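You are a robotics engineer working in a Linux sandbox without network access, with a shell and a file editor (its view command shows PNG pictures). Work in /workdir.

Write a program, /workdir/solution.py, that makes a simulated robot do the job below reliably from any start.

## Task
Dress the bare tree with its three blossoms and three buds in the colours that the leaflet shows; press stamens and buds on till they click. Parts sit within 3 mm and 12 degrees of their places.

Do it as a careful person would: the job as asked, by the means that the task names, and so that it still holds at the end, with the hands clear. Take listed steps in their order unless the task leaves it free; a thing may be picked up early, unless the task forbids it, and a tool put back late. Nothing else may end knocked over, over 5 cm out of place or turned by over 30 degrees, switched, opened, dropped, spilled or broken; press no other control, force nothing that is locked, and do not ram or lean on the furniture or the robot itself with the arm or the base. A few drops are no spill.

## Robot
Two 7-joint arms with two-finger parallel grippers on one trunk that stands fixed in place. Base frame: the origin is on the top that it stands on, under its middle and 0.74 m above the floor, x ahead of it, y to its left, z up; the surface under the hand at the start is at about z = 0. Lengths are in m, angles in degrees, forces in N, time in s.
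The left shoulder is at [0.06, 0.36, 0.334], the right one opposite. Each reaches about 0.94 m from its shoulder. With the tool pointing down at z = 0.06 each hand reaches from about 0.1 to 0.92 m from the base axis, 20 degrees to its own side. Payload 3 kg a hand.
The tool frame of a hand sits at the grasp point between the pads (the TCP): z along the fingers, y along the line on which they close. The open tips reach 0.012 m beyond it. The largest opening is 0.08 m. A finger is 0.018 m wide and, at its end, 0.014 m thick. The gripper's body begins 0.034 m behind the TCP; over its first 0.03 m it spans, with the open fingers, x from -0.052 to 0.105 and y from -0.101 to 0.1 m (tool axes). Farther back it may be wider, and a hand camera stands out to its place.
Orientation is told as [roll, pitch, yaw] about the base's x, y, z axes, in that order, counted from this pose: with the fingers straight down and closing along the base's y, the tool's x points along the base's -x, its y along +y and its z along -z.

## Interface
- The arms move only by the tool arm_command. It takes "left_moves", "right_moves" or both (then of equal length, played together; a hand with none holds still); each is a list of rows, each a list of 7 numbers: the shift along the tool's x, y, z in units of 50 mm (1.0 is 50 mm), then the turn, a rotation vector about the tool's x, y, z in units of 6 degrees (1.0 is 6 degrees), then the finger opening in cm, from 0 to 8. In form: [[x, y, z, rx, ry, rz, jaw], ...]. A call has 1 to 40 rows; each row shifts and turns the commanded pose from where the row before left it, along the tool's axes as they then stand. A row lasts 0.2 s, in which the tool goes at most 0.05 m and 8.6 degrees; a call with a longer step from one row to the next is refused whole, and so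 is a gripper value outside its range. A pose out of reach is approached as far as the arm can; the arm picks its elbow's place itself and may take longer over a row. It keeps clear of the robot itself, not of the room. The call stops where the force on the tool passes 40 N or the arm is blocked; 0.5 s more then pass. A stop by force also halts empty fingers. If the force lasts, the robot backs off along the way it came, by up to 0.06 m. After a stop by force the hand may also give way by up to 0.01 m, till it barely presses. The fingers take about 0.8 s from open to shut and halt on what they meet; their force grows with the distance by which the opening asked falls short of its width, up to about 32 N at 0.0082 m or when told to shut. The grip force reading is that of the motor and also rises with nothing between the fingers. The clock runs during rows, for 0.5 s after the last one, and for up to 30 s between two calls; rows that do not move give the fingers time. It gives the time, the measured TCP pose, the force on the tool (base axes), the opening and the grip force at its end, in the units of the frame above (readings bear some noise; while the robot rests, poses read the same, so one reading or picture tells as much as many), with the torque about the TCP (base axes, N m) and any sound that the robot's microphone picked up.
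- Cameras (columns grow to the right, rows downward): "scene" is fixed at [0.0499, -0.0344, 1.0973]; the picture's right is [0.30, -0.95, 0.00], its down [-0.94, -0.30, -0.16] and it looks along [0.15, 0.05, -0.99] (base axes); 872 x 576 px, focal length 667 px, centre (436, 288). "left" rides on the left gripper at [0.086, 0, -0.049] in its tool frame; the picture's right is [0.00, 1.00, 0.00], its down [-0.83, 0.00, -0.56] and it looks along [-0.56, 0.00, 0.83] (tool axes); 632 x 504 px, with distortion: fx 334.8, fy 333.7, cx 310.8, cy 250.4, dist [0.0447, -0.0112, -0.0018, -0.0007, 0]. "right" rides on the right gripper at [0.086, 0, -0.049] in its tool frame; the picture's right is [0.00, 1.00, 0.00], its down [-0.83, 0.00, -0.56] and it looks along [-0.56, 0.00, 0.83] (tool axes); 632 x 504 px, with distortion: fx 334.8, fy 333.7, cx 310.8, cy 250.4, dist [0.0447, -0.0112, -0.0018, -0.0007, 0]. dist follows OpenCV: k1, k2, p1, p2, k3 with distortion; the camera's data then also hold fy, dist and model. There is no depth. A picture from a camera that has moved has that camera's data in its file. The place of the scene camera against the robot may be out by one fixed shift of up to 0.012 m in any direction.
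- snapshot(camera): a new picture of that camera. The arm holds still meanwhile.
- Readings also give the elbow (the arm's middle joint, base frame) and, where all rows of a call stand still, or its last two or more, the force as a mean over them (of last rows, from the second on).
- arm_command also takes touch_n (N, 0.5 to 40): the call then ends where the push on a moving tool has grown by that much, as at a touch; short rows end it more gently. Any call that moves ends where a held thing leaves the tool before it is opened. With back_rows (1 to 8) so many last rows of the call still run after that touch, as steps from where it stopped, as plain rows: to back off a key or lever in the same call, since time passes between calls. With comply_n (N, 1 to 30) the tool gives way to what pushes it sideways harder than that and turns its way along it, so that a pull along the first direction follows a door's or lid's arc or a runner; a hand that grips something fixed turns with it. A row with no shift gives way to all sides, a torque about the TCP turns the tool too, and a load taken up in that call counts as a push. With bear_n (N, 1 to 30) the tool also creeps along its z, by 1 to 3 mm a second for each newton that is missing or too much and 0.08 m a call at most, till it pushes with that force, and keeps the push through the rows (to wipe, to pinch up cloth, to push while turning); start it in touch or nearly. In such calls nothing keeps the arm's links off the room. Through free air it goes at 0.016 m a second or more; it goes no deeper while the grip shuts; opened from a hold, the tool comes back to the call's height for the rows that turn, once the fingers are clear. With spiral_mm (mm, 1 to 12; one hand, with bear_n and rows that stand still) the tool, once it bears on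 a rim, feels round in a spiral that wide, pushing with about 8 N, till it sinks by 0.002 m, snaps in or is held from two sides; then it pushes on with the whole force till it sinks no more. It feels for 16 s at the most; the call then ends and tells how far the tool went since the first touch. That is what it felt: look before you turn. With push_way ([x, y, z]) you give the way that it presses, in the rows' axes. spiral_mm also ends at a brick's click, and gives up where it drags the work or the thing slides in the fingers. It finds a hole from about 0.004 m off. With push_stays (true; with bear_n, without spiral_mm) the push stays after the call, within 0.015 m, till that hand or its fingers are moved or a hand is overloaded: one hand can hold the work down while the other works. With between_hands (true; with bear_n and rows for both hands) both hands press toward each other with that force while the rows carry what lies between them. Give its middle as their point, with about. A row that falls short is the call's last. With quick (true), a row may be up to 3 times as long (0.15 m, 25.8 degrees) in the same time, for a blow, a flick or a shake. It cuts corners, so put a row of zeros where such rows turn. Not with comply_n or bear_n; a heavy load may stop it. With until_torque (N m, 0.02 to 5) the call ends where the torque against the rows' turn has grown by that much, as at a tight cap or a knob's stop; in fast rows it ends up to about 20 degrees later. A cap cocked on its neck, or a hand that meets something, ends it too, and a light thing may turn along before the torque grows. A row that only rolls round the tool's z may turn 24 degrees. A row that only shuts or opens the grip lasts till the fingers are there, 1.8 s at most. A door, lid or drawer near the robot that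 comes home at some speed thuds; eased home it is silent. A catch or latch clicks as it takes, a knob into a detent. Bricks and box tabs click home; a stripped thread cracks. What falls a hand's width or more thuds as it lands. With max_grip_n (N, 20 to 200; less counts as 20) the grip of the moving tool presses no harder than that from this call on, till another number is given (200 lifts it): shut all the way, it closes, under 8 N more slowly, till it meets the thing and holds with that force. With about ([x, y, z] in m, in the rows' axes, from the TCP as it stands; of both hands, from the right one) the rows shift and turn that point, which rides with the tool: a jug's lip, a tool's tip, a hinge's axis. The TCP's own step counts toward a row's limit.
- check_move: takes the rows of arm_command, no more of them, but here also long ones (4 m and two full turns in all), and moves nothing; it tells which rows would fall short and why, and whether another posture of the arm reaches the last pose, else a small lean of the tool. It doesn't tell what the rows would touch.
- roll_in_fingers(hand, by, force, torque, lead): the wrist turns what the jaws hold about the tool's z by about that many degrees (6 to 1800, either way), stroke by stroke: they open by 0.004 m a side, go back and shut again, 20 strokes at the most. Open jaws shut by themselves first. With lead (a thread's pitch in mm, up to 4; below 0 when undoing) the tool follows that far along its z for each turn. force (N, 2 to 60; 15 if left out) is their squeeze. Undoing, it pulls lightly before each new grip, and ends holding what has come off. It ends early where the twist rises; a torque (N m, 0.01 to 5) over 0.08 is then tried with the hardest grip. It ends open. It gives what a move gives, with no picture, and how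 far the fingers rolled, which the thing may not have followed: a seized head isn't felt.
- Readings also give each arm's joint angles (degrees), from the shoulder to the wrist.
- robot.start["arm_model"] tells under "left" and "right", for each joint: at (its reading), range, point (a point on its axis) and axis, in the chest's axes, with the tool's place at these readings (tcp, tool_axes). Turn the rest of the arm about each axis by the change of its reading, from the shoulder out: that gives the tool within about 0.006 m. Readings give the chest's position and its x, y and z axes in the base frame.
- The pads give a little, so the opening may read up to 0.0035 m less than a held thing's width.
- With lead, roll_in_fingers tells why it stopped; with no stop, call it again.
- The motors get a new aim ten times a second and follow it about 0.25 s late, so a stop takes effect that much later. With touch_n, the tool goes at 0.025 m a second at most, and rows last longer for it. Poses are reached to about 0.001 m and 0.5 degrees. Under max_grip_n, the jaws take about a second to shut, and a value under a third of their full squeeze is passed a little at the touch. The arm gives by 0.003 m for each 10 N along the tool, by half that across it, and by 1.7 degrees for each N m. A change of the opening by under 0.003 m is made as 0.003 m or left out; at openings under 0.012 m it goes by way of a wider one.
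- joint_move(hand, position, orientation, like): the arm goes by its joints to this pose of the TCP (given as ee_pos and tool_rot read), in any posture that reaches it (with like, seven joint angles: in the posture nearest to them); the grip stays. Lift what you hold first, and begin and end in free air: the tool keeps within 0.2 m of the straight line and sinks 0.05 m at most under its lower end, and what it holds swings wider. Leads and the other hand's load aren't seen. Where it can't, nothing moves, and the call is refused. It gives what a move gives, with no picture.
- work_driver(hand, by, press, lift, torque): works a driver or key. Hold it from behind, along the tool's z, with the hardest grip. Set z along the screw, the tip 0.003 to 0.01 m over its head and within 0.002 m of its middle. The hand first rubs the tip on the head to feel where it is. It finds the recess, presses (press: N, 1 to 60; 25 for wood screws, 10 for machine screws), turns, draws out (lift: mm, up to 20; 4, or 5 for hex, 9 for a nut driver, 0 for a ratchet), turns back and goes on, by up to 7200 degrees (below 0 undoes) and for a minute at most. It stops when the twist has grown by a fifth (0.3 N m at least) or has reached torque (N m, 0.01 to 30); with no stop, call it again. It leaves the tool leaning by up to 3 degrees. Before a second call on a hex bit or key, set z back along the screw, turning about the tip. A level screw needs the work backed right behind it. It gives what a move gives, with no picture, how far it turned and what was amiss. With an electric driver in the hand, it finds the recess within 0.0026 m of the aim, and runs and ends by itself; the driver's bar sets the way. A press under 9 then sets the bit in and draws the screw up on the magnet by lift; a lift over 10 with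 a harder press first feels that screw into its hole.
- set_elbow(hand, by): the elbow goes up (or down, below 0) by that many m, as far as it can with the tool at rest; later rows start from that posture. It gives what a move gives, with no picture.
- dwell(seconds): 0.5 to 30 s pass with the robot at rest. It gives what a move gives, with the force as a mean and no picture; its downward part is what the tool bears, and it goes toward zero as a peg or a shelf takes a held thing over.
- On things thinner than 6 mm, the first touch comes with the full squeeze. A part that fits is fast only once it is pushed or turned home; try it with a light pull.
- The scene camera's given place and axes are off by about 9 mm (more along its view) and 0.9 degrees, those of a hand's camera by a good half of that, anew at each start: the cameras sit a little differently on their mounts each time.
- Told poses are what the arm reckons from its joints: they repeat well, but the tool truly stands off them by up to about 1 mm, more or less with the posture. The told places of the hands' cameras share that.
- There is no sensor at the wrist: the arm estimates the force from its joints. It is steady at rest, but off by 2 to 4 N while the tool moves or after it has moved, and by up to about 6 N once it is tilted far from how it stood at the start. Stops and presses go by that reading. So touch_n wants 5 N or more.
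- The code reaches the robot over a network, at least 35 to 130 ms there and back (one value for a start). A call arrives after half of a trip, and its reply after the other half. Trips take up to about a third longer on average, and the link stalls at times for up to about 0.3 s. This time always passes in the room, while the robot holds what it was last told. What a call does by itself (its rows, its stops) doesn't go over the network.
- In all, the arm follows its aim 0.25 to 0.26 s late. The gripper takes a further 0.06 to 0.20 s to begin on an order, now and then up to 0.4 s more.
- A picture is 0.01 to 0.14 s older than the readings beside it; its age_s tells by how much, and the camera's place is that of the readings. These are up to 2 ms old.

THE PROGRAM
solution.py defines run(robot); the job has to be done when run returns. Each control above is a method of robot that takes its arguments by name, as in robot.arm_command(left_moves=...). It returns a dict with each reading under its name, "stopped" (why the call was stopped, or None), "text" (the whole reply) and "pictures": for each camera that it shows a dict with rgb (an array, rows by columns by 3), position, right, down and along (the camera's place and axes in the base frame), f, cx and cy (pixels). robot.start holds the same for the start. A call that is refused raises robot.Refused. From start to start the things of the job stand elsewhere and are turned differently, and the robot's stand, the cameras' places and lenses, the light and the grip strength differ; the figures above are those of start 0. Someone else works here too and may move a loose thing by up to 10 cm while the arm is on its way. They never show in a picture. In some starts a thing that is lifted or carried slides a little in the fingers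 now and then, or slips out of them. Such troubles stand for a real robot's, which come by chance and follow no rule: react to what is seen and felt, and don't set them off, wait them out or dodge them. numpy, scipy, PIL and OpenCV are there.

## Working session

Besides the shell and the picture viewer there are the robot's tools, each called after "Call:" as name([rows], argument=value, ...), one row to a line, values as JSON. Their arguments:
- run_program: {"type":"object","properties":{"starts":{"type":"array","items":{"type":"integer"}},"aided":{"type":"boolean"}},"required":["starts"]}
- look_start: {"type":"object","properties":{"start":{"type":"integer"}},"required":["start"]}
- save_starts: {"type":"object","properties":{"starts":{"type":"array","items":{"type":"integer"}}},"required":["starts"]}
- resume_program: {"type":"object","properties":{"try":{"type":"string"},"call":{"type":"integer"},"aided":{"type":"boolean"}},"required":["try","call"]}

Start 0 reads:
t: 0.0
left_ee_pos: [0.5683, 0.1231, 0.2903]
left_tool_rot: [0.0, 0.0, -0.1]
left_ft_force: [0.0, 0.0, 0.0]
left_ft_torque: [0.0, 0.0, 0.0]
left_width: 0.0801
left_finger_force: 0.1
left_joint angles: [21.0, 4.7, 4.1, 119.1, -0.4, 56.2, 25.2]
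left_elbow: [0.158, 0.3161, 0.6422]
right_ee_pos: [0.4771, -0.3393, 0.2919]
right_tool_rot: [0.0, 0.0, 0.1]
right_ft_force: [0.0, 0.0, 0.0]
right_ft_torque: [0.0, 0.0, 0.0]
right_width: 0.0801
right_finger_force: 0.2
right_joint angles: [1.4, -19.7, 1.4, 145.9, 0.6, 53.8, 2.3]
right_elbow: [0.031, -0.3589, 0.659]
chest position: [-0.0, -0.0001, 0.3339]
chest axes: [[1.0, 0.0004, 0.0], [-0.0004, 1.0, 0.0], [0.0, 0.0, 1.0]]
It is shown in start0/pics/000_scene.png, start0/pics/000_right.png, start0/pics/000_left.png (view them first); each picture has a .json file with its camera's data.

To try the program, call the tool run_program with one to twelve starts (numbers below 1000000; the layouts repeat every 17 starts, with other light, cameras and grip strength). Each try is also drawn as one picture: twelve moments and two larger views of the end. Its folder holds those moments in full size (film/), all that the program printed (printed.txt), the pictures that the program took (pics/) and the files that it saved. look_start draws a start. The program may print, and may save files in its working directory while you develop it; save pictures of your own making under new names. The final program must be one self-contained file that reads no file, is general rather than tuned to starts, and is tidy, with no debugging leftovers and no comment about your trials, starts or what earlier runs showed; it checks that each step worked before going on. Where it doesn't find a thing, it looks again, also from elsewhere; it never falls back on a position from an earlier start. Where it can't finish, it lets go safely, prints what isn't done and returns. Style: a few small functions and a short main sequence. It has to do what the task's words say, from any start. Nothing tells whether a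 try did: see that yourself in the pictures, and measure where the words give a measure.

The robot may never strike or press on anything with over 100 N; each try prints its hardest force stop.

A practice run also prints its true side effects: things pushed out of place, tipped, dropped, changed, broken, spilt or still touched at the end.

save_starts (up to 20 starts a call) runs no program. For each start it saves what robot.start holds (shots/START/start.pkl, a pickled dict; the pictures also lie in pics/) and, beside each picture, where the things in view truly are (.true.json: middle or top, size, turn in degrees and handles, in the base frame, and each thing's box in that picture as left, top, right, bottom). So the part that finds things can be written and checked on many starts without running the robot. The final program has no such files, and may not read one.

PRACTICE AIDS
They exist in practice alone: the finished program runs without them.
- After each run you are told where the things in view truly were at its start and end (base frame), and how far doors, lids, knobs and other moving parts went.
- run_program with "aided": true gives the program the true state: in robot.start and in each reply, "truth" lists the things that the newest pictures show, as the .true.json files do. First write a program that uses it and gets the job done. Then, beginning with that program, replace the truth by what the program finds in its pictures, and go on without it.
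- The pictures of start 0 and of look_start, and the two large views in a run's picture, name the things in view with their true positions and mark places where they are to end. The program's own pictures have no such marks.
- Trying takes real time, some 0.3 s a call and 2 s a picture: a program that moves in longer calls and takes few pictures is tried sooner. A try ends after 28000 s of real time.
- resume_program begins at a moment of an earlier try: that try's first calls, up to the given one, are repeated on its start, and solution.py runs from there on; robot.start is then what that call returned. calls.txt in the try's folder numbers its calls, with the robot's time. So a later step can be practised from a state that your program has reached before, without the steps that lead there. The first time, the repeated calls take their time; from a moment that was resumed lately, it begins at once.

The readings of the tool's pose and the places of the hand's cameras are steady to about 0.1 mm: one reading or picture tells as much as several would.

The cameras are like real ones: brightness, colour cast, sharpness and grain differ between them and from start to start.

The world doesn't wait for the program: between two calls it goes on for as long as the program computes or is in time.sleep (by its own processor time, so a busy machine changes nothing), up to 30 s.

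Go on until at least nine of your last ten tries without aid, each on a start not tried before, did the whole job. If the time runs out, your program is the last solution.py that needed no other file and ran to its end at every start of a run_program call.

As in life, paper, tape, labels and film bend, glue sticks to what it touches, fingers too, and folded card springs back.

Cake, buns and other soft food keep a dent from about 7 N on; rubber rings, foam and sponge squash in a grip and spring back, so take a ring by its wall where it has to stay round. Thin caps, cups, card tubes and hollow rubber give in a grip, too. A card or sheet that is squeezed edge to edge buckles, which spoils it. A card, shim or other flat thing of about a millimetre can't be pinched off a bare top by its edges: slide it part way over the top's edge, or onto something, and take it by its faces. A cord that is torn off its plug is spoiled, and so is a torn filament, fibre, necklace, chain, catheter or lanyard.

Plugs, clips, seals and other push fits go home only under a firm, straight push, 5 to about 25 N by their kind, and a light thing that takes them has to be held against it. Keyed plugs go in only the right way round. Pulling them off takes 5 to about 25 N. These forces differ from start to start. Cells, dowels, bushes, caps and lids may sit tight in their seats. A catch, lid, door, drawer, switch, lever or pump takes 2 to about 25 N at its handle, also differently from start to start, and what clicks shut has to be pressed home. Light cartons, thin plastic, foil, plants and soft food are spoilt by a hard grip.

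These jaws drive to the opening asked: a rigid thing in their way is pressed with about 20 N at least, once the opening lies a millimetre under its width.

```bash
cd /workdir; ls -laR . | head -50; cat start0/pics/*.json; nproc; python3 -c "import cv2, scipy, numpy; print(cv2.__version__, scipy.__version__, numpy.__version__)"
```

```text
.:
total 16
drwxr-xr-x  4 agent agent 4096 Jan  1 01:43 .
drwxr-xr-x 22 root  root  4096 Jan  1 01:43 ..
drwxr-xr-x  2 agent agent 4096 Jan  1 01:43 pics
drwxr-xr-x  3 agent agent 4096 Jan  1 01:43 start0

./pics:
total 8
drwxr-xr-x 2 agent agent 4096 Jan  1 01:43 .
drwxr-xr-x 4 agent agent 4096 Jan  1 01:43 ..

./start0:
total 12
drwxr-xr-x 3 agent agent 4096 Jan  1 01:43 .
drwxr-xr-x 4 agent agent 4096 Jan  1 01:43 ..
drwxr-xr-x 2 agent agent 4096 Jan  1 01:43 pics

./start0/pics:
total 1352
drwxr-xr-x 2 agent agent   4096 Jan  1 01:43 .
drwxr-xr-x 3 agent agent   4096 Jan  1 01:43 ..
-rw-r--r-- 1 agent agent    276 Jan  1  1970 000_left.json
-rw-r--r-- 1 agent agent 336872 Jan  1  1970 000_left.png
-rw-r--r-- 1 agent agent    276 Jan  1  1970 000_right.json
-rw-r--r-- 1 agent agent 396598 Jan  1  1970 000_right.png
-rw-r--r-- 1 agent agent    197 Jan  1  1970 000_scene.json
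-rw-r--r-- 1 agent agent 626317 Jan  1  1970 000_scene.png
{"position": [0.4824, 0.1232, 0.3386], "right": [0.0018, 1.0, -0.0001], "down": [0.8262, -0.0015, 0.5633], "along": [0.5633, -0.001, -0.8262], "f": 334.8, "cx": 310.8, "cy": 250.4, "fy": 333.7, "dist": [0.0447, -0.0112, -0.0018, -0.0007, 0], "model": "radial", "age_s": 0.023}{"position": [0.3913, -0.3396, 0.3413], "right": [-0.0008, 1.0, -0.0003], "down": [0.8271, 0.001, 0.5621], "along": [0.5621, 0.0002, -0.8271], "f": 334.8, "cx": 310.8, "cy": 250.4, "fy": 333.7, "dist": [0.0447, -0.0112, -0.0018, -0.0007, 0], "model": "radial", "age_s": 0.052}{"position": [0.0499, -0.0344, 1.0973], "right": [0.2991, -0.9542, 0.0], "down": [-0.9424, -0.2954, -0.157], "along": [0.1499, 0.047, -0.9876], "f": 667.2, "cx": 436.0, "cy": 288.0, "age_s": 0.041}2
4.12.0 1.16.1 2.3.5
```

View /workdir/start0/pics/000_scene.png

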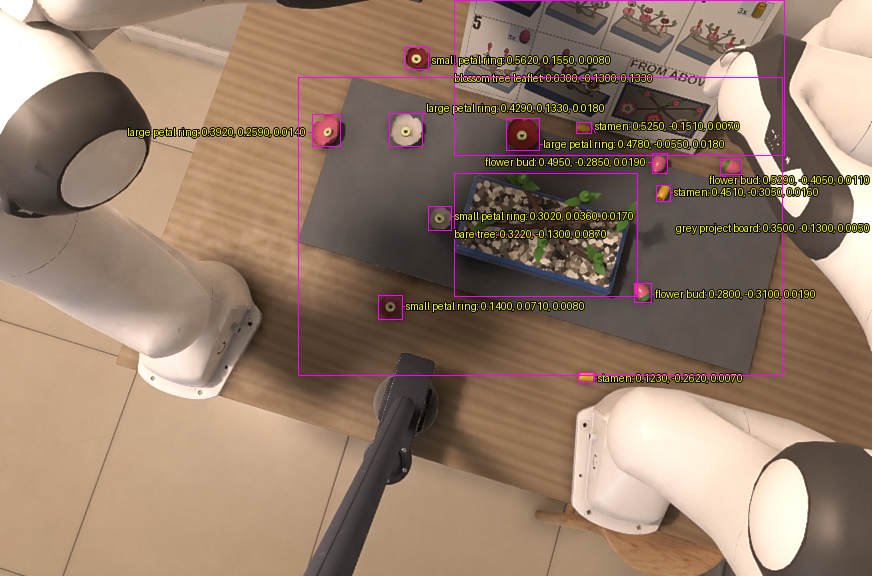

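View /workdir/start0/pics/000_right.png

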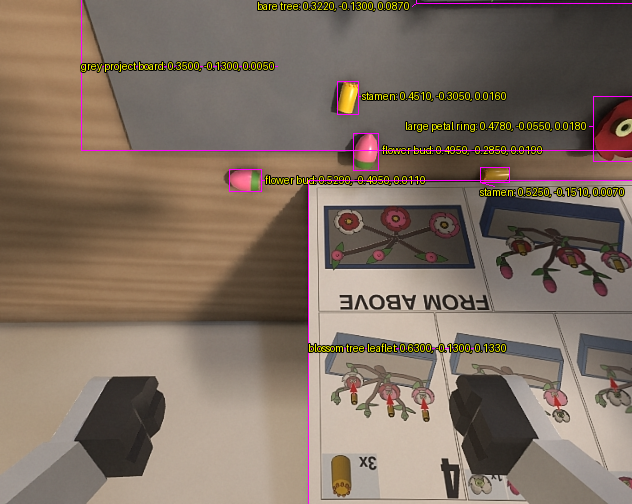

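View /workdir/start0/pics/000_left.png

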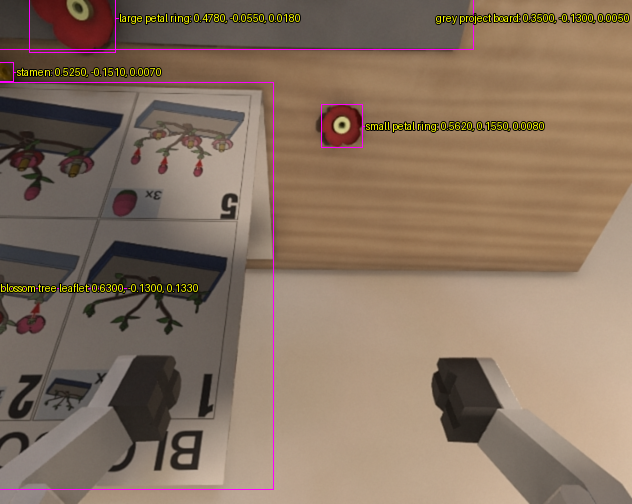

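Call:
save_starts(starts=[0,1,2,3,4,5,6,7,8,9,10,11,12,13,14,15,16])

```text
shots/0: start.pkl, pics/000_scene.true.json, pics/000_right.true.json, pics/000_left.true.json
shots/1: start.pkl, pics/000_scene.true.json, pics/000_right.true.json, pics/000_left.true.json
shots/2: start.pkl, pics/000_scene.true.json, pics/000_right.true.json, pics/000_left.true.json
shots/3: start.pkl, pics/000_scene.true.json, pics/000_right.true.json, pics/000_left.true.json
shots/4: start.pkl, pics/000_scene.true.json, pics/000_right.true.json, pics/000_left.true.json
shots/5: start.pkl, pics/000_scene.true.json, pics/000_right.true.json, pics/000_left.true.json
shots/6: start.pkl, pics/000_scene.true.json, pics/000_right.true.json, pics/000_left.true.json
shots/7: start.pkl, pics/000_scene.true.json, pics/000_right.true.json, pics/000_left.true.json
shots/8: start.pkl, pics/000_scene.true.json, pics/000_right.true.json, pics/000_left.true.json
shots/9: start.pkl, pics/000_scene.true.json, pics/000_right.true.json, pics/000_left.true.json
shots/10: start.pkl, pics/000_scene.true.json, pics/000_right.true.json, pics/000_left.true.json
shots/11: start.pkl, pics/000_scene.true.json, pics/000_right.true.json, pics/000_left.true.json
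shots/12: start.pkl, pics/000_scene.true.json, pics/000_right.true.json, pics/000_left.true.json
shots/13: start.pkl, pics/000_scene.true.json, pics/000_right.true.json, pics/000_left.true.json
shots/14: start.pkl, pics/000_scene.true.json, pics/000_right.true.json, pics/000_left.true.json
shots/15: start.pkl, pics/000_scene.true.json, pics/000_right.true.json, pics/000_left.true.json
shots/16: start.pkl, pics/000_scene.true.json, pics/000_right.true.json, pics/000_left.true.json
```

Call:
look_start(start=1)

```text
t: 0.0
left_ee_pos: [0.4937, 0.4363, 0.3491]
left_tool_rot: [0.0, 0.0, 0.0]
left_ft_force: [0.0, 0.0, 0.0]
left_ft_torque: [0.0, 0.0, 0.0]
left_width: 0.0799
left_finger_force: 0.1
left_joint angles: [-9.6, -19.3, -0.4, 136.6, -0.1, 62.7, -9.8]
left_elbow: [0.034, 0.356, 0.6599]
right_ee_pos: [0.5748, -0.0223, 0.2937]
right_tool_rot: [0.0, 0.0, 0.1]
right_ft_force: [0.0, 0.0, 0.0]
right_ft_torque: [0.0, 0.0, 0.0]
right_width: 0.0799
right_finger_force: 0.0
right_joint angles: [28.4, 13.6, 5.2, 106.6, -1.4, 59.9, 34.1]
right_elbow: [0.1921, -0.28, 0.6219]
chest position: [-0.0001, 0.0001, 0.334]
chest axes: [[1.0, 0.0004, 0.0], [-0.0004, 1.0, 0.0], [0.0, 0.0, 1.0]]
pictures: runs/002_start1/pics/000_scene.png, runs/002_start1/pics/000_right.png, runs/002_start1/pics/000_left.png
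```

```bash
cd /workdir; ls -R shots/0 runs; cat shots/0/pics/000_scene.true.json; python3 -c "
import pickle
s=pickle.load(open('shots/0/start.pkl','rb'))
for k,v in s.items():
    if k=='pictures':
        for c,p in v.items(): print(c,{a:(b if a!='rgb' else b.shape) for a,b in p.items()})
    else: print(k,repr(v))
"
```

```text
runs:
002_start1

runs/002_start1:
pics

runs/002_start1/pics:
000_left.json
000_left.png
000_right.json
000_right.png
000_scene.json
000_scene.png

shots/0:
pics
start.pkl

shots/0/pics:
000_left.json
000_left.png
000_left.true.json
000_right.json
000_right.png
000_right.true.json
000_scene.json
000_scene.png
000_scene.true.json
{"time_s": 0.0, "things": [{"name": "large petal ring", "centre": [0.392, 0.259, 0.014], "size": [0.056, 0.056, 0.018], "yaw": 5.0, "tilt": 31, "foot_top_z": [-0.009, 0.038], "box": [312, 114, 340, 146]}, {"name": "small petal ring", "centre": [0.302, 0.036, 0.017], "size": [0.039, 0.039, 0.015], "yaw": 83.0, "tilt": 0, "foot_top_z": [0.009, 0.024], "box": [428, 206, 451, 230]}, {"name": "large petal ring", "centre": [0.478, -0.055, 0.018], "size": [0.056, 0.056, 0.018], "yaw": 115.0, "tilt": 0, "foot_top_z": [0.009, 0.027], "box": [506, 118, 539, 150]}, {"name": "small petal ring", "centre": [0.14, 0.071, 0.008], "size": [0.039, 0.039, 0.015], "yaw": 23.0, "tilt": 0, "foot_top_z": [0.0, 0.015], "box": [378, 295, 402, 319]}, {"name": "large petal ring", "centre": [0.429, 0.133, 0.018], "size": [0.056, 0.056, 0.018], "yaw": 166.0, "tilt": 0, "foot_top_z": [0.009, 0.027], "box": [389, 113, 422, 146]}, {"name": "small petal ring", "centre": [0.562, 0.155, 0.008], "size": [0.039, 0.039, 0.015], "yaw": 114.0, "tilt": 0, "foot_top_z": [0.0, 0.015], "box": [405, 47, 428, 69]}, {"name": "stamen", "centre": [0.123, -0.262, 0.007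], "size": [0.014, 0.014, 0.022], "yaw": 11.0, "tilt": 90, "foot_top_z": [-0.001, 0.015], "box": [578, 372, 594, 382]}, {"name": "flower bud", "centre": [0.529, -0.405, 0.011], "size": [0.021, 0.021, 0.031], "yaw": -162.0, "tilt": 90, "foot_top_z": [0.0, 0.021], "box": [720, 159, 741, 174]}, {"name": "stamen", "centre": [0.451, -0.305, 0.016], "size": [0.014, 0.014, 0.022], "yaw": -102.0, "tilt": 90, "foot_top_z": [0.007, 0.024], "box": [656, 185, 670, 201]}, {"name": "flower bud", "centre": [0.495, -0.285, 0.019], "size": [0.021, 0.021, 0.031], "yaw": -97.0, "tilt": 90, "foot_top_z": [0.006, 0.032], "box": [652, 153, 667, 173]}, {"name": "stamen", "centre": [0.525, -0.151, 0.007], "size": [0.014, 0.014, 0.022], "yaw": 2.0, "tilt": 90, "foot_top_z": [-0.003, 0.017], "box": [576, 122, 591, 133]}, {"name": "flower bud", "centre": [0.28, -0.31, 0.019], "size": [0.021, 0.021, 0.031], "yaw": 138.0, "tilt": 90, "foot_top_z": [0.006, 0.032], "box": [634, 283, 651, 302]}, {"name": "blossom tree leaflet", "centre": [0.63, -0.13, 0.133], "size": [0.42, 0.193, 0.265], "yaw": -90.0, "tilt": 0, "foot_top_z": [0.0, 0.265], "box": [454, 0, 784, 155]}, {"name": "bare tree", "centre": [0.322, -0.13, 0.087], "size": [0.26, 0.134, 0.155], "yaw": -90.0, "tilt": 0, "foot_top_z": [0.009, 0.164], "box": [454, 173, 637, 296]}, {"name": "grey project board", "centre": [0.35, -0.13, 0.005], "size": [0.76, 0.3, 0.009], "yaw": -90.0, "tilt": 0, "foot_top_z": [0.0, 0.009], "box": [298, 77, 782, 375]}]}stopped None
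text 't: 0.0\nleft_ee_pos: [0.5683, 0.1231, 0.2903]\nleft_tool_rot: [0.0, 0.0, -0.1]\nleft_ft_force: [0.0, 0.0, 0.0]\nleft_ft_torque: [0.0, 0.0, 0.0]\nleft_width: 0.0801\nleft_finger_force: 0.1\nleft_joint angles: [21.0, 4.7, 4.1, 119.1, -0.4, 56.2, 25.2]\nleft_elbow: [0.158, 0.3161, 0.6422]\nright_ee_pos: [0.4771, -0.3393, 0.2919]\nright_tool_rot: [0.0, 0.0, 0.1]\nright_ft_force: [0.0, 0.0, 0.0]\nright_ft_torque: [0.0, 0.0, 0.0]\nright_width: 0.0801\nright_finger_force: 0.2\nright_joint angles: [1.4, -19.7, 1.4, 145.9, 0.6, 53.8, 2.3]\nright_elbow: [0.031, -0.3589, 0.659]\nchest position: [-0.0, -0.0001, 0.3339]\nchest axes: [[1.0, 0.0004, 0.0], [-0.0004, 1.0, 0.0], [0.0, 0.0, 1.0]]'
t 0.0
left_ee_pos [0.5683, 0.1231, 0.2903]
left_tool_rot [0.0, 0.0, -0.1]
left_ft_force [0.0, 0.0, 0.0]
left_ft_torque [0.0, 0.0, 0.0]
left_width 0.0801
left_finger_force 0.1
left_joint angles [21.0, 4.7, 4.1, 119.1, -0.4, 56.2, 25.2]
left_elbow [0.158, 0.3161, 0.6422]
right_ee_pos [0.4771, -0.3393, 0.2919]
right_tool_rot [0.0, 0.0, 0.1]
right_ft_force [0.0, 0.0, 0.0]
right_ft_torque [0.0, 0.0, 0.0]
right_width 0.0801
right_finger_force 0.2
right_joint angles [1.4, -19.7, 1.4, 145.9, 0.6, 53.8, 2.3]
right_elbow [0.031, -0.3589, 0.659]
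chest position [-0.0, -0.0001, 0.3339]
chest axes [[1.0, 0.0004, 0.0], [-0.0004, 1.0, 0.0], [0.0, 0.0, 1.0]]
scene {'position': array([ 0.0499, -0.0344,  1.0973]), 'right': array([ 0.2991, -0.9542,  0.    ]), 'down': array([-0.9424, -0.2954, -0.157 ]), 'along': array([ 0.1499,  0.047 , -0.9876]), 'f': 667.2, 'cx': 436.0, 'cy': 288.0, 'age_s': 0.041, 'rgb': (576, 872, 3)}
right {'position': array([ 0.3913, -0.3396,  0.3413]), 'right': array([-8.e-04,  1.e+00, -3.e-04]), 'down': array([0.8271, 0.001 , 0.5621]), 'along': array([ 5.621e-01,  2.000e-04, -8.271e-01]), 'f': 334.8, 'cx': 310.8, 'cy': 250.4, 'fy': 333.7, 'dist': array([ 0.0447, -0.0112, -0.0018, -0.0007,  0.    ]), 'model': 'radial', 'age_s': 0.052, 'rgb': (504, 632, 3)}
left {'position': array([0.4824, 0.1232, 0.3386]), 'right': array([ 1.8e-03,  1.0e+00, -1.0e-04]), 'down': array([ 0.8262, -0.0015,  0.5633]), 'along': array([ 0.5633, -0.001 , -0.8262]), 'f': 334.8, 'cx': 310.8, 'cy': 250.4, 'fy': 333.7, 'dist': array([ 0.0447, -0.0112, -0.0018, -0.0007,  0.    ]), 'model': 'radial', 'age_s': 0.023, 'rgb': (504, 632, 3)}
arm_model {'left': {'at': [20.96, 4.67, 4.12, 119.13, -0.4, 56.19, 25.21], 'range': [[-164.0, 164.0], [-99.0, 99.0], [-164.0, 164.0], [6.0, 174.0], [-164.0, 164.0], [-33.0, 179.0], [-209.0, 119.0]], 'point': [[0.06, 0.36, 0.0], [0.06, 0.36, 0.0], [0.084, 0.3508, 0.315], [0.1585, 0.3159, 0.3083], [0.4887, 0.1605, 0.1633], [0.4887, 0.1605, 0.1633], [0.5683, 0.1229, 0.0564]], 'axis': [[0.0, 0.0, -1.0], [0.3578, 0.9338, 0.0], [-0.076, 0.0291, -0.9967], [0.4237, 0.9058, -0.0058], [-0.7514, 0.3551, 0.5561], [0.4273, 0.9041, 0.0], [-0.0003, 0.0002, 1.0]], 'slides': [False, False, False, False, False, False, False], 'tcp': [0.5684, 0.1228, -0.0436], 'tool_axes': [[-1.0, 0.0015, -0.0003], [0.0015, 1.0, -0.0002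], [0.0003, -0.0002, -1.0]]}, 'right': {'at': [1.38, -19.73, 1.42, 145.94, 0.59, 53.82, 2.31], 'range': [[-164.0, 164.0], [-99.0, 99.0], [-164.0, 164.0], [6.0, 174.0], [-164.0, 164.0], [-33.0, 179.0], [-209.0, 119.0]], 'point': [[0.06, -0.36, 0.0], [0.06, -0.36, 0.0], [-0.0466, -0.3626, 0.2975], [0.0309, -0.3587, 0.3253], [0.3891, -0.343, 0.165], [0.3891, -0.343, 0.165], [0.477, -0.3394, 0.058]], 'axis': [[0.0, 0.0, 1.0], [-0.0241, 0.9997, 0.0], [-0.3375, -0.0081, 0.9413], [-0.0474, 0.9988, -0.0084], [0.8061, 0.0333, -0.5908], [-0.0414, 0.9991, -0.0001], [-0.0006, -0.0001, -1.0]], 'slides': [False, False, False, False, False, False, False], 'tcp': [0.4769, -0.3394, -0.042], 'tool_axes': [[-1.0, -0.001, 0.0006], [-0.001, 1.0, -0.0001], [-0.0006, -0.0001, -1.0]]}}
```

View /workdir/runs/002_start1/pics/000_scene.png

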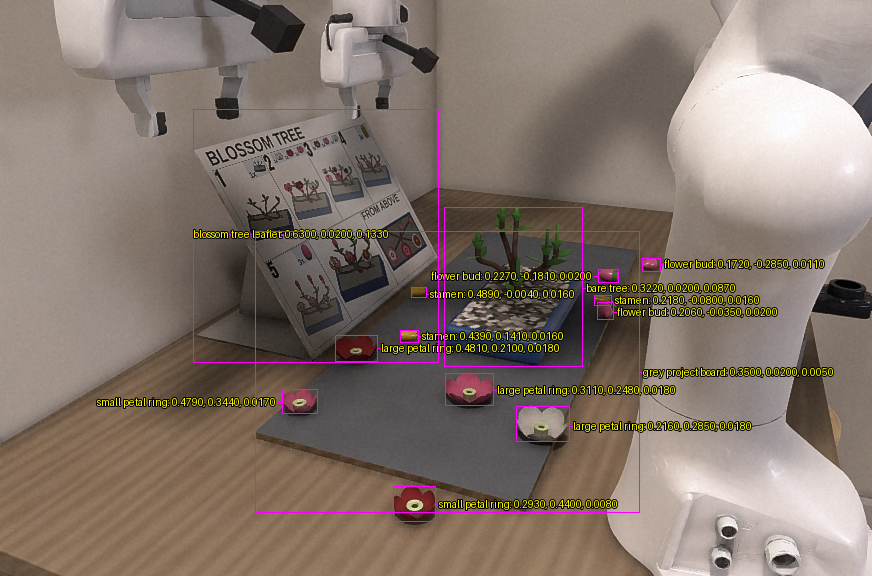

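View /workdir/runs/002_start1/pics/000_right.png

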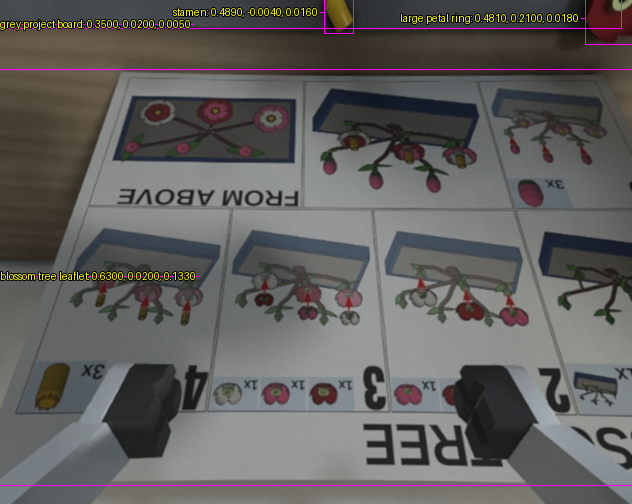

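```bash
cd /workdir; mkdir -p tmp; cat > sheet.py <<'E'
import pickle,cv2,numpy as np,json
S=[pickle.load(open(f'shots/{i}/start.pkl','rb')) for i in range(17)]
for k in range(3):
    ims=[cv2.putText(S[i]['pictures']['scene']['rgb'][:,:,::-1].copy(),str(i),(10,40),0,1.2,(0,255,255),2) for i in range(k*6,min(17,k*6+6))]
    while len(ims)<6: ims.append(ims[0]*0)
    cv2.imwrite(f'tmp/sheet{k}.png',np.vstack([np.hstack(ims[j:j+2]) for j in (0,2,4)]))
for i,s in enumerate(S):
    p=s['pictures']['scene']
    print(i,'cam',p['position'],p['along'],p['f'],p['rgb'].shape,'L',s['left_ee_pos'],'R',s['right_ee_pos'],s['chest position'], s['arm_model']['left']['point'][0], s['pictures']['left']['f'])
    T={}
    for c in('scene','left','right'):
        for t in json.load(open(f'shots/{i}/pics/000_{c}.true.json'))['things']:
            T[(t['name'],tuple(t['centre']))]=t
    for k,t in sorted(T.items()):
        print('   ',t['name'],t['centre'],t['size'] if 'tree' in t['name'] or 'board' in t['name'] else '',t['yaw'],t['tilt'])
E
python3 sheet.py
```

```text
0 cam [ 0.0499 -0.0344  1.0973] [ 0.1499  0.047  -0.9876] 667.2 (576, 872, 3) L [0.5683, 0.1231, 0.2903] R [0.4771, -0.3393, 0.2919] [-0.0, -0.0001, 0.3339] [0.06, 0.36, 0.0] 334.8
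    bare tree [0.322, -0.13, 0.087] [0.26, 0.134, 0.155] -90.0 0
    blossom tree leaflet [0.63, -0.13, 0.133] [0.42, 0.193, 0.265] -90.0 0
    flower bud [0.28, -0.31, 0.019]  138.0 90
    flower bud [0.495, -0.285, 0.019]  -97.0 90
    flower bud [0.529, -0.405, 0.011]  -162.0 90
    grey project board [0.35, -0.13, 0.005] [0.76, 0.3, 0.009] -90.0 0
    large petal ring [0.392, 0.259, 0.014]  5.0 31
    large petal ring [0.429, 0.133, 0.018]  166.0 0
    large petal ring [0.478, -0.055, 0.018]  115.0 0
    small petal ring [0.14, 0.071, 0.008]  23.0 0
    small petal ring [0.302, 0.036, 0.017]  83.0 0
    small petal ring [0.562, 0.155, 0.008]  114.0 0
    stamen [0.123, -0.262, 0.007]  11.0 90
    stamen [0.451, -0.305, 0.016]  -102.0 90
    stamen [0.525, -0.151, 0.007]  2.0 90
1 cam [0.0876 0.9018 0.442 ] [ 0.3566 -0.8497 -0.3884] 687.9 (576, 872, 3) L [0.4937, 0.4363, 0.3491] R [0.5748, -0.0223, 0.2937] [-0.0001, 0.0001, 0.334] [0.06, 0.36, 0.0] 334.8
    bare tree [0.322, 0.02, 0.087] [0.26, 0.134, 0.155] -90.0 0
    blossom tree leaflet [0.63, 0.02, 0.133] [0.42, 0.193, 0.265] -90.0 0
    flower bud [0.172, -0.285, 0.011]  31.0 90
    flower bud [0.206, -0.035, 0.02]  124.0 90
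    flower bud [0.227, -0.181, 0.02]  -2.0 90
    grey project board [0.35, 0.02, 0.005] [0.76, 0.3, 0.009] -90.0 0
    large petal ring [0.216, 0.285, 0.018]  -40.0 0
    large petal ring [0.311, 0.248, 0.018]  148.0 0
    large petal ring [0.481, 0.21, 0.018]  -18.0 0
    small petal ring [0.293, 0.44, 0.008]  18.0 0
    small petal ring [0.479, 0.344, 0.017]  -79.0 0
    stamen [0.218, -0.08, 0.016]  -179.0 90
    stamen [0.439, 0.141, 0.016]  -157.0 90
    stamen [0.489, -0.004, 0.016]  -158.0 90
2 cam [-0.4728  1.3463  1.0622] [ 0.4282 -0.7131 -0.555 ] 791.3 (576, 872, 3) L [0.5037, 0.4443, 0.3382] R [0.6449, 0.0042, 0.3185] [0.0001, 0.0001, 0.334] [0.06, 0.36, 0.0] 334.8
    bare tree [0.322, 0.07, 0.087] [0.26, 0.134, 0.155] -90.0 0
    blossom tree leaflet [0.625, 0.054, 0.133] [0.42, 0.193, 0.265] -91.0 0
    flower bud [0.185, -0.087, 0.01]  177.0 90
    flower bud [0.217, -0.245, 0.02]  -111.0 90
    flower bud [0.449, -0.081, 0.02]  -64.0 90
    grey project board [0.35, 0.07, 0.005] [0.76, 0.3, 0.009] -90.0 0
    large petal ring [0.346, 0.254, 0.018]  14.0 0
    large petal ring [0.476, 0.102, 0.018]  -74.0 0
    small petal ring [0.214, 0.404, 0.017]  -143.0 0
    small petal ring [0.281, 0.502, 0.008]  109.0 0
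    small petal ring [0.625, 0.336, 0.008]  -113.0 0
    stamen [0.221, -0.286, 0.016]  -41.0 90
    stamen [0.475, -0.281, 0.016]  -51.0 90
    stamen [0.495, -0.109, 0.016]  105.0 90
3 cam [ 0.0778 -0.1297  1.0483] [ 0.2324  0.1141 -0.9659] 705.6 (576, 872, 3) L [0.6129, 0.1649, 0.3283] R [0.528, -0.2918, 0.302] [0.0, 0.0001, 0.3339] [0.06, 0.36, 0.0] 334.8
    bare tree [0.322, 0.02, 0.087] [0.26, 0.134, 0.155] -90.0 0
    blossom tree leaflet [0.63, 0.02, 0.133] [0.42, 0.193, 0.265] -90.0 0
    flower bud [0.308, -0.202, 0.02]  96.0 90
    flower bud [0.373, -0.33, 0.02]  -177.0 90
    flower bud [0.474, -0.236, 0.02]  -67.0 90
    grey project board [0.35, 0.02, 0.005] [0.76, 0.3, 0.009] -90.0 0
    large petal ring [0.192, 0.185, 0.014]  177.0 31
    large petal ring [0.317, 0.452, 0.009]  65.0 0
    large petal ring [0.482, -0.004, 0.018]  -146.0 0
    small petal ring [0.266, 0.275, 0.017]  60.0 0
    small petal ring [0.395, 0.267, 0.017]  -54.0 0
    small petal ring [0.582, 0.317, 0.008]  87.0 0
    stamen [0.182, -0.229, 0.011]  180.0 180
    stamen [0.341, -0.354, 0.016]  56.0 90
    stamen [0.431, 0.1, 0.016]  -129.0 90
4 cam [ 0.018  -0.057   1.0791] [ 0.2019  0.0564 -0.9778] 583.1 (576, 872, 3) L [0.6061, 0.3077, 0.3551] R [0.5953, -0.1529, 0.3386] [0.0001, 0.0, 0.3339] [0.06, 0.36, 0.0] 334.8
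    blossom tree leaflet [0.63, 0.07, 0.133] [0.42, 0.193, 0.265] -90.0 0
    flower bud [0.172, -0.204, 0.011]  -7.0 90
    flower bud [0.21, -0.308, 0.019]  110.0 90
    flower bud [0.52, -0.053, 0.01]  0.0 90
    large petal ring [0.192, 0.304, 0.015]  147.0 32
    large petal ring [0.471, 0.156, 0.018]  113.0 0
    large petal ring [0.477, 0.269, 0.018]  -166.0 0
    small petal ring [0.19, 0.207, 0.011]  49.0 36
    small petal ring [0.28, 0.262, 0.017]  -38.0 0
    small petal ring [0.346, 0.459, 0.012]  -46.0 38
    stamen [0.187, -0.147, 0.007]  112.0 90
    stamen [0.224, 0.011, 0.016]  -130.0 90
    stamen [0.297, -0.292, 0.016]  -118.0 90
5 cam [ 0.0588 -0.1453  1.073 ] [ 0.2932  0.1219 -0.9483] 791.3 (576, 872, 3) L [0.592, 0.1481, 0.2712] R [0.5224, -0.4033, 0.3085] [0.0, 0.0001, 0.3339] [0.06, 0.36, 0.0] 334.8
    bare tree [0.322, -0.03, 0.087] [0.26, 0.134, 0.155] -90.0 0
    blossom tree leaflet [0.632, 0.017, 0.133] [0.42, 0.193, 0.265] -90.0 0
    flower bud [0.266, -0.401, 0.02]  166.0 90
    flower bud [0.268, -0.349, 0.02]  -40.0 90
    flower bud [0.426, -0.121, 0.02]  -44.0 90
    grey project board [0.35, -0.03, 0.005] [0.76, 0.3, 0.009] -90.0 0
    large petal ring [0.173, -0.13, 0.009]  44.0 0
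    large petal ring [0.292, 0.411, 0.009]  98.0 0
    large petal ring [0.35, 0.18, 0.018]  -90.0 0
    small petal ring [0.24, 0.308, 0.017]  -72.0 0
    small petal ring [0.396, 0.401, 0.008]  -108.0 0
    small petal ring [0.437, 0.081, 0.017]  94.0 0
    stamen [0.38, -0.426, 0.007]  148.0 90
    stamen [0.402, -0.201, 0.016]  5.0 90
    stamen [0.474, -0.29, 0.016]  180.0 90
6 cam [-0.2911  1.1887  0.3944] [ 0.5265 -0.8211 -0.2203] 791.3 (576, 872, 3) L [0.4736, 0.4759, 0.3674] R [0.6549, -0.0266, 0.2749] [-0.0001, 0.0, 0.3338] [0.06, 0.36, 0.0] 334.8
    bare tree [0.322, 0.07, 0.087] [0.26, 0.134, 0.155] -90.0 0
    blossom tree leaflet [0.63, 0.07, 0.133] [0.42, 0.193, 0.265] -90.0 0
    flower bud [0.21, -0.299, 0.019]  133.0 90
    grey project board [0.35, 0.07, 0.005] [0.76, 0.3, 0.009] -90.0 0
    large petal ring [0.166, 0.462, 0.009]  21.0 0
    large petal ring [0.319, 0.514, 0.009]  125.0 0
    small petal ring [0.367, 0.364, 0.017]  137.0 0
    small petal ring [0.423, 0.462, 0.01]  30.0 27
    small petal ring [0.493, 0.315, 0.017]  -71.0 0
    stamen [0.446, -0.055, 0.016]  -119.0 90
    stamen [0.494, -0.026, 0.016]  -105.0 90
7 cam [-0.0806  0.0063  0.8757] [ 0.5044  0.0407 -0.8625] 369.8 (576, 872, 3) L [0.5027, 0.2712, 0.2883] R [0.4978, -0.1508, 0.3144] [0.0001, 0.0001, 0.334] [0.06, 0.36, 0.0] 334.8
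    bare tree [0.272, -0.03, 0.087] [0.26, 0.134, 0.155] -90.0 0
    blossom tree leaflet [0.577, -0.041, 0.133] [0.42, 0.193, 0.265] -89.0 0
    flower bud [0.326, -0.296, 0.02]  -37.0 90
    flower bud [0.369, -0.215, 0.02]  -169.0 90
    flower bud [0.427, -0.058, 0.02]  -142.0 90
    grey project board [0.3, -0.03, 0.005] [0.76, 0.3, 0.009] -90.0 0
    large petal ring [0.187, 0.17, 0.018]  -62.0 0
    large petal ring [0.37, 0.153, 0.018]  -13.0 0
    large petal ring [0.453, 0.378, 0.009]  158.0 0
    small petal ring [0.221, 0.251, 0.017]  -45.0 0
    small petal ring [0.263, 0.145, 0.017]  -8.0 0
    small petal ring [0.316, 0.317, 0.017]  170.0 0
    stamen [0.133, -0.146, 0.007]  117.0 90
    stamen [0.17, -0.144, 0.016]  -154.0 90
    stamen [0.421, -0.207, 0.016]  -57.0 90
8 cam [ 0.0585 -0.1288  1.0809] [ 0.2585  0.1678 -0.9513] 741.4 (576, 872, 3) L [0.5366, 0.2635, 0.3072] R [0.6186, -0.2125, 0.3317] [0.0, 0.0, 0.334] [0.06, 0.36, 0.0] 334.8
    bare tree [0.322, 0.07, 0.087] [0.26, 0.134, 0.155] -90.0 0
    blossom tree leaflet [0.63, 0.07, 0.133] [0.42, 0.193, 0.265] -90.0 0
    flower bud [0.424, -0.183, 0.019]  100.0 90
    flower bud [0.457, -0.308, 0.019]  14.0 90
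    flower bud [0.516, -0.268, 0.01]  24.0 90
    grey project board [0.35, 0.07, 0.005] [0.76, 0.3, 0.009] -90.0 0
    large petal ring [0.241, 0.506, 0.009]  -70.0 0
    large petal ring [0.271, 0.295, 0.018]  34.0 0
    large petal ring [0.366, 0.536, 0.009]  153.0 0
    small petal ring [0.208, 0.393, 0.017]  83.0 0
    small petal ring [0.413, 0.315, 0.017]  140.0 0
    small petal ring [0.491, 0.088, 0.017]  65.0 0
    stamen [0.201, -0.143, 0.016]  -140.0 90
    stamen [0.252, -0.306, 0.016]  156.0 90
    stamen [0.444, -0.097, 0.016]  -127.0 90
9 cam [-0.0184 -0.1038  1.0193] [ 0.4143  0.1392 -0.8994] 682.7 (576, 872, 3) L [0.6449, 0.1478, 0.3083] R [0.548, -0.2673, 0.3302] [0.0001, -0.0001, 0.3342] [0.06, 0.36, 0.0] 334.8
    bare tree [0.322, -0.03, 0.087] [0.26, 0.134, 0.155] -90.0 0
    blossom tree leaflet [0.631, -0.052, 0.133] [0.42, 0.193, 0.265] -91.0 0
    flower bud [0.251, -0.251, 0.019]  -95.0 90
    flower bud [0.325, -0.315, 0.019]  165.0 90
    flower bud [0.415, -0.384, 0.019]  -98.0 90
    grey project board [0.35, -0.03, 0.005] [0.76, 0.3, 0.009] -90.0 0
    large petal ring [0.302, 0.156, 0.018]  34.0 0
    large petal ring [0.409, 0.393, 0.009]  -124.0 0
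    large petal ring [0.48, 0.058, 0.018]  83.0 0
    small petal ring [0.188, 0.278, 0.01]  95.0 27
    small petal ring [0.201, 0.358, 0.012]  -8.0 41
    small petal ring [0.447, 0.194, 0.017]  80.0 0
    stamen [0.177, -0.123, 0.007]  35.0 90
    stamen [0.466, -0.154, 0.016]  95.0 90
    stamen [0.498, -0.014, 0.016]  154.0 90
10 cam [0.0572 0.053  1.0894] [ 0.202  -0.0877 -0.9755] 716.9 (576, 872, 3) L [0.591, 0.1413, 0.2885] R [0.4571, -0.3239, 0.3576] [-0.0001, 0.0, 0.3339] [0.06, 0.36, 0.0] 334.8
    bare tree [0.322, -0.03, 0.087] [0.26, 0.134, 0.155] -90.0 0
    blossom tree leaflet [0.624, 0.004, 0.133] [0.42, 0.193, 0.265] -88.0 0
    flower bud [0.145, -0.219, 0.011]  25.0 90
    flower bud [0.22, -0.152, 0.02]  137.0 90
    flower bud [0.388, -0.372, 0.02]  44.0 90
    grey project board [0.35, -0.03, 0.005] [0.76, 0.3, 0.009] -90.0 0
    large petal ring [0.149, 0.119, 0.009]  -175.0 0
    large petal ring [0.454, 0.414, 0.009]  -47.0 0
    large petal ring [0.588, 0.287, 0.009]  161.0 0
    small petal ring [0.059, 0.226, 0.008]  -51.0 0
    small petal ring [0.323, 0.34, 0.017]  155.0 0
    small petal ring [0.462, 0.043, 0.017]  -109.0 0
    stamen [0.177, -0.089, 0.007]  35.0 90
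    stamen [0.317, -0.43, 0.007]  -83.0 90
    stamen [0.396, -0.428, 0.007]  118.0 90
11 cam [ 0.0448 -0.0555  1.1144] [ 0.1781  0.0212 -0.9838] 687.1 (576, 872, 3) L [0.5991, 0.1229, 0.2918] R [0.5094, -0.2756, 0.2815] [0.0, -0.0, 0.3341] [0.06, 0.36, 0.0] 334.8
    bare tree [0.322, -0.03, 0.087] [0.26, 0.134, 0.155] -90.0 0
    blossom tree leaflet [0.62, 0.003, 0.133] [0.42, 0.193, 0.265] -90.0 0
    flower bud [0.416, -0.162, 0.02]  32.0 90
    flower bud [0.477, -0.304, 0.02]  98.0 90
    flower bud [0.526, -0.36, 0.01]  -85.0 90
    grey project board [0.35, -0.03, 0.005] [0.76, 0.3, 0.009] -90.0 0
    large petal ring [0.036, 0.197, 0.009]  68.0 0
    large petal ring [0.143, 0.103, 0.009]  49.0 0
    large petal ring [0.287, 0.398, 0.009]  -150.0 0
    small petal ring [0.378, 0.34, 0.017]  -90.0 0
    small petal ring [0.437, 0.154, 0.017]  158.0 0
    small petal ring [0.441, 0.071, 0.017]  160.0 0
    stamen [0.206, -0.336, 0.016]  147.0 90
    stamen [0.271, -0.395, 0.016]  111.0 90
    stamen [0.429, -0.116, 0.016]  -33.0 90
12 cam [ 0.0259 -0.0936  1.017 ] [ 0.267   0.0687 -0.9613] 644.7 (576, 872, 3) L [0.6525, 0.1736, 0.2715] R [0.5857, -0.3262, 0.3087] [0.0001, -0.0002, 0.334] [0.06, 0.36, 0.0] 334.8
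    blossom tree leaflet [0.625, -0.05, 0.133] [0.42, 0.193, 0.265] -89.0 0
    flower bud [0.246, -0.199, 0.02]  114.0 90
    flower bud [0.372, -0.405, 0.02]  93.0 90
    flower bud [0.491, -0.374, 0.02]  -28.0 90
    large petal ring [0.304, 0.186, 0.018]  24.0 0
    large petal ring [0.388, 0.317, 0.018]  92.0 0
    large petal ring [0.47, 0.286, 0.018]  -65.0 0
    small petal ring [0.09, 0.163, 0.008]  155.0 0
    small petal ring [0.271, 0.374, 0.008]  -14.0 0
    small petal ring [0.426, 0.069, 0.017]  1.0 0
    stamen [0.175, -0.2, 0.007]  -65.0 90
    stamen [0.307, -0.233, 0.016]  102.0 90
    stamen [0.49, -0.273, 0.016]  -155.0 90
13 cam [-0.0678 -0.0559  1.0192] [ 0.3712  0.0342 -0.9279] 555.8 (576, 872, 3) L [0.5881, 0.153, 0.3268] R [0.5373, -0.3132, 0.2944] [0.0, 0.0001, 0.3339] [0.06, 0.36, 0.0] 334.8
    blossom tree leaflet [0.58, 0.02, 0.133] [0.42, 0.193, 0.265] -90.0 0
    flower bud [0.177, -0.242, 0.019]  163.0 90
    flower bud [0.335, -0.262, 0.019]  123.0 90
    flower bud [0.354, -0.335, 0.019]  -103.0 90
    large petal ring [0.109, 0.222, 0.009]  -48.0 0
    large petal ring [0.3, 0.23, 0.018]  -90.0 0
    large petal ring [0.419, 0.315, 0.018]  106.0 0
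    small petal ring [0.14, 0.13, 0.01]  51.0 30
    small petal ring [0.21, 0.285, 0.017]  139.0 0
    small petal ring [0.404, 0.394, 0.017]  -66.0 0
    stamen [0.246, -0.376, 0.007]  42.0 90
    stamen [0.3, -0.317, 0.016]  -155.0 90
    stamen [0.402, -0.237, 0.016]  -109.0 90
14 cam [-0.0805  0.0033  1.0464] [ 0.4202  0.048  -0.9062] 664.8 (576, 872, 3) L [0.4904, 0.3313, 0.3619] R [0.6091, -0.1332, 0.3641] [-0.0001, -0.0, 0.3341] [0.06, 0.36, 0.0] 334.8
    blossom tree leaflet [0.615, 0.093, 0.133] [0.42, 0.193, 0.265] -91.0 0
    flower bud [0.213, 0.011, 0.019]  125.0 90
    flower bud [0.398, -0.304, 0.019]  104.0 90
    flower bud [0.452, -0.3, 0.019]  -160.0 90
    large petal ring [0.189, 0.402, 0.013]  97.0 24
    large petal ring [0.35, 0.28, 0.018]  -90.0 0
    large petal ring [0.396, 0.498, 0.009]  123.0 0
    small petal ring [0.218, 0.23, 0.017]  104.0 0
    small petal ring [0.311, 0.461, 0.01]  145.0 30
    small petal ring [0.467, 0.25, 0.017]  -148.0 0
    stamen [0.171, -0.127, 0.007]  -111.0 90
    stamen [0.201, -0.144, 0.016]  103.0 90
    stamen [0.457, -0.246, 0.016]  -109.0 90
15 cam [-0.0085  0.0454  1.1052] [ 0.3179  0.003  -0.9481] 791.3 (576, 872, 3) L [0.5471, 0.3631, 0.2762] R [0.668, -0.1495, 0.2794] [0.0001, 0.0, 0.3339] [0.06, 0.36, 0.0] 334.8
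    bare tree [0.322, 0.07, 0.087] [0.26, 0.134, 0.155] -90.0 0
    blossom tree leaflet [0.623, 0.078, 0.133] [0.42, 0.193, 0.265] -90.0 0
    flower bud [0.219, -0.02, 0.02]  -180.0 90
    flower bud [0.234, -0.304, 0.02]  -53.0 90
    flower bud [0.489, -0.217, 0.02]  58.0 90
    grey project board [0.35, 0.07, 0.005] [0.76, 0.3, 0.009] -90.0 0
    large petal ring [0.35, 0.28, 0.018]  -90.0 0
    large petal ring [0.356, 0.524, 0.009]  -14.0 0
    large petal ring [0.467, 0.172, 0.018]  -38.0 0
    small petal ring [0.279, 0.318, 0.017]  17.0 0
    small petal ring [0.466, 0.448, 0.017]  120.0 0
    small petal ring [0.52, 0.368, 0.008]  149.0 0
    stamen [0.328, -0.112, 0.016]  33.0 90
    stamen [0.331, -0.296, 0.016]  94.0 90
    stamen [0.459, -0.169, 0.016]  72.0 90
16 cam [ 0.091  -0.166   1.0778] [ 0.1785  0.156  -0.9715] 749.9 (576, 872, 3) L [0.5384, 0.1826, 0.2823] R [0.5423, -0.4105, 0.3245] [-0.0, 0.0001, 0.334] [0.06, 0.36, 0.0] 334.8
    bare tree [0.322, -0.03, 0.087] [0.26, 0.134, 0.155] -90.0 0
    blossom tree leaflet [0.63, -0.03, 0.133] [0.42, 0.193, 0.265] -90.0 0
    flower bud [0.254, -0.24, 0.019]  170.0 90
    flower bud [0.29, -0.383, 0.019]  136.0 90
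    flower bud [0.385, -0.299, 0.019]  161.0 90
    grey project board [0.35, -0.03, 0.005] [0.76, 0.3, 0.009] -90.0 0
    large petal ring [0.159, -0.128, 0.009]  -95.0 0
    large petal ring [0.276, 0.193, 0.018]  -151.0 0
    large petal ring [0.436, 0.116, 0.018]  -102.0 0
    small petal ring [0.201, 0.297, 0.017]  -35.0 0
    small petal ring [0.4, 0.36, 0.011]  121.0 35
    small petal ring [0.484, 0.04, 0.017]  -154.0 0
    stamen [0.202, -0.396, 0.016]  -126.0 90
    stamen [0.417, -0.399, 0.016]  90.0 90
    stamen [0.419, -0.141, 0.016]  152.0 90
```

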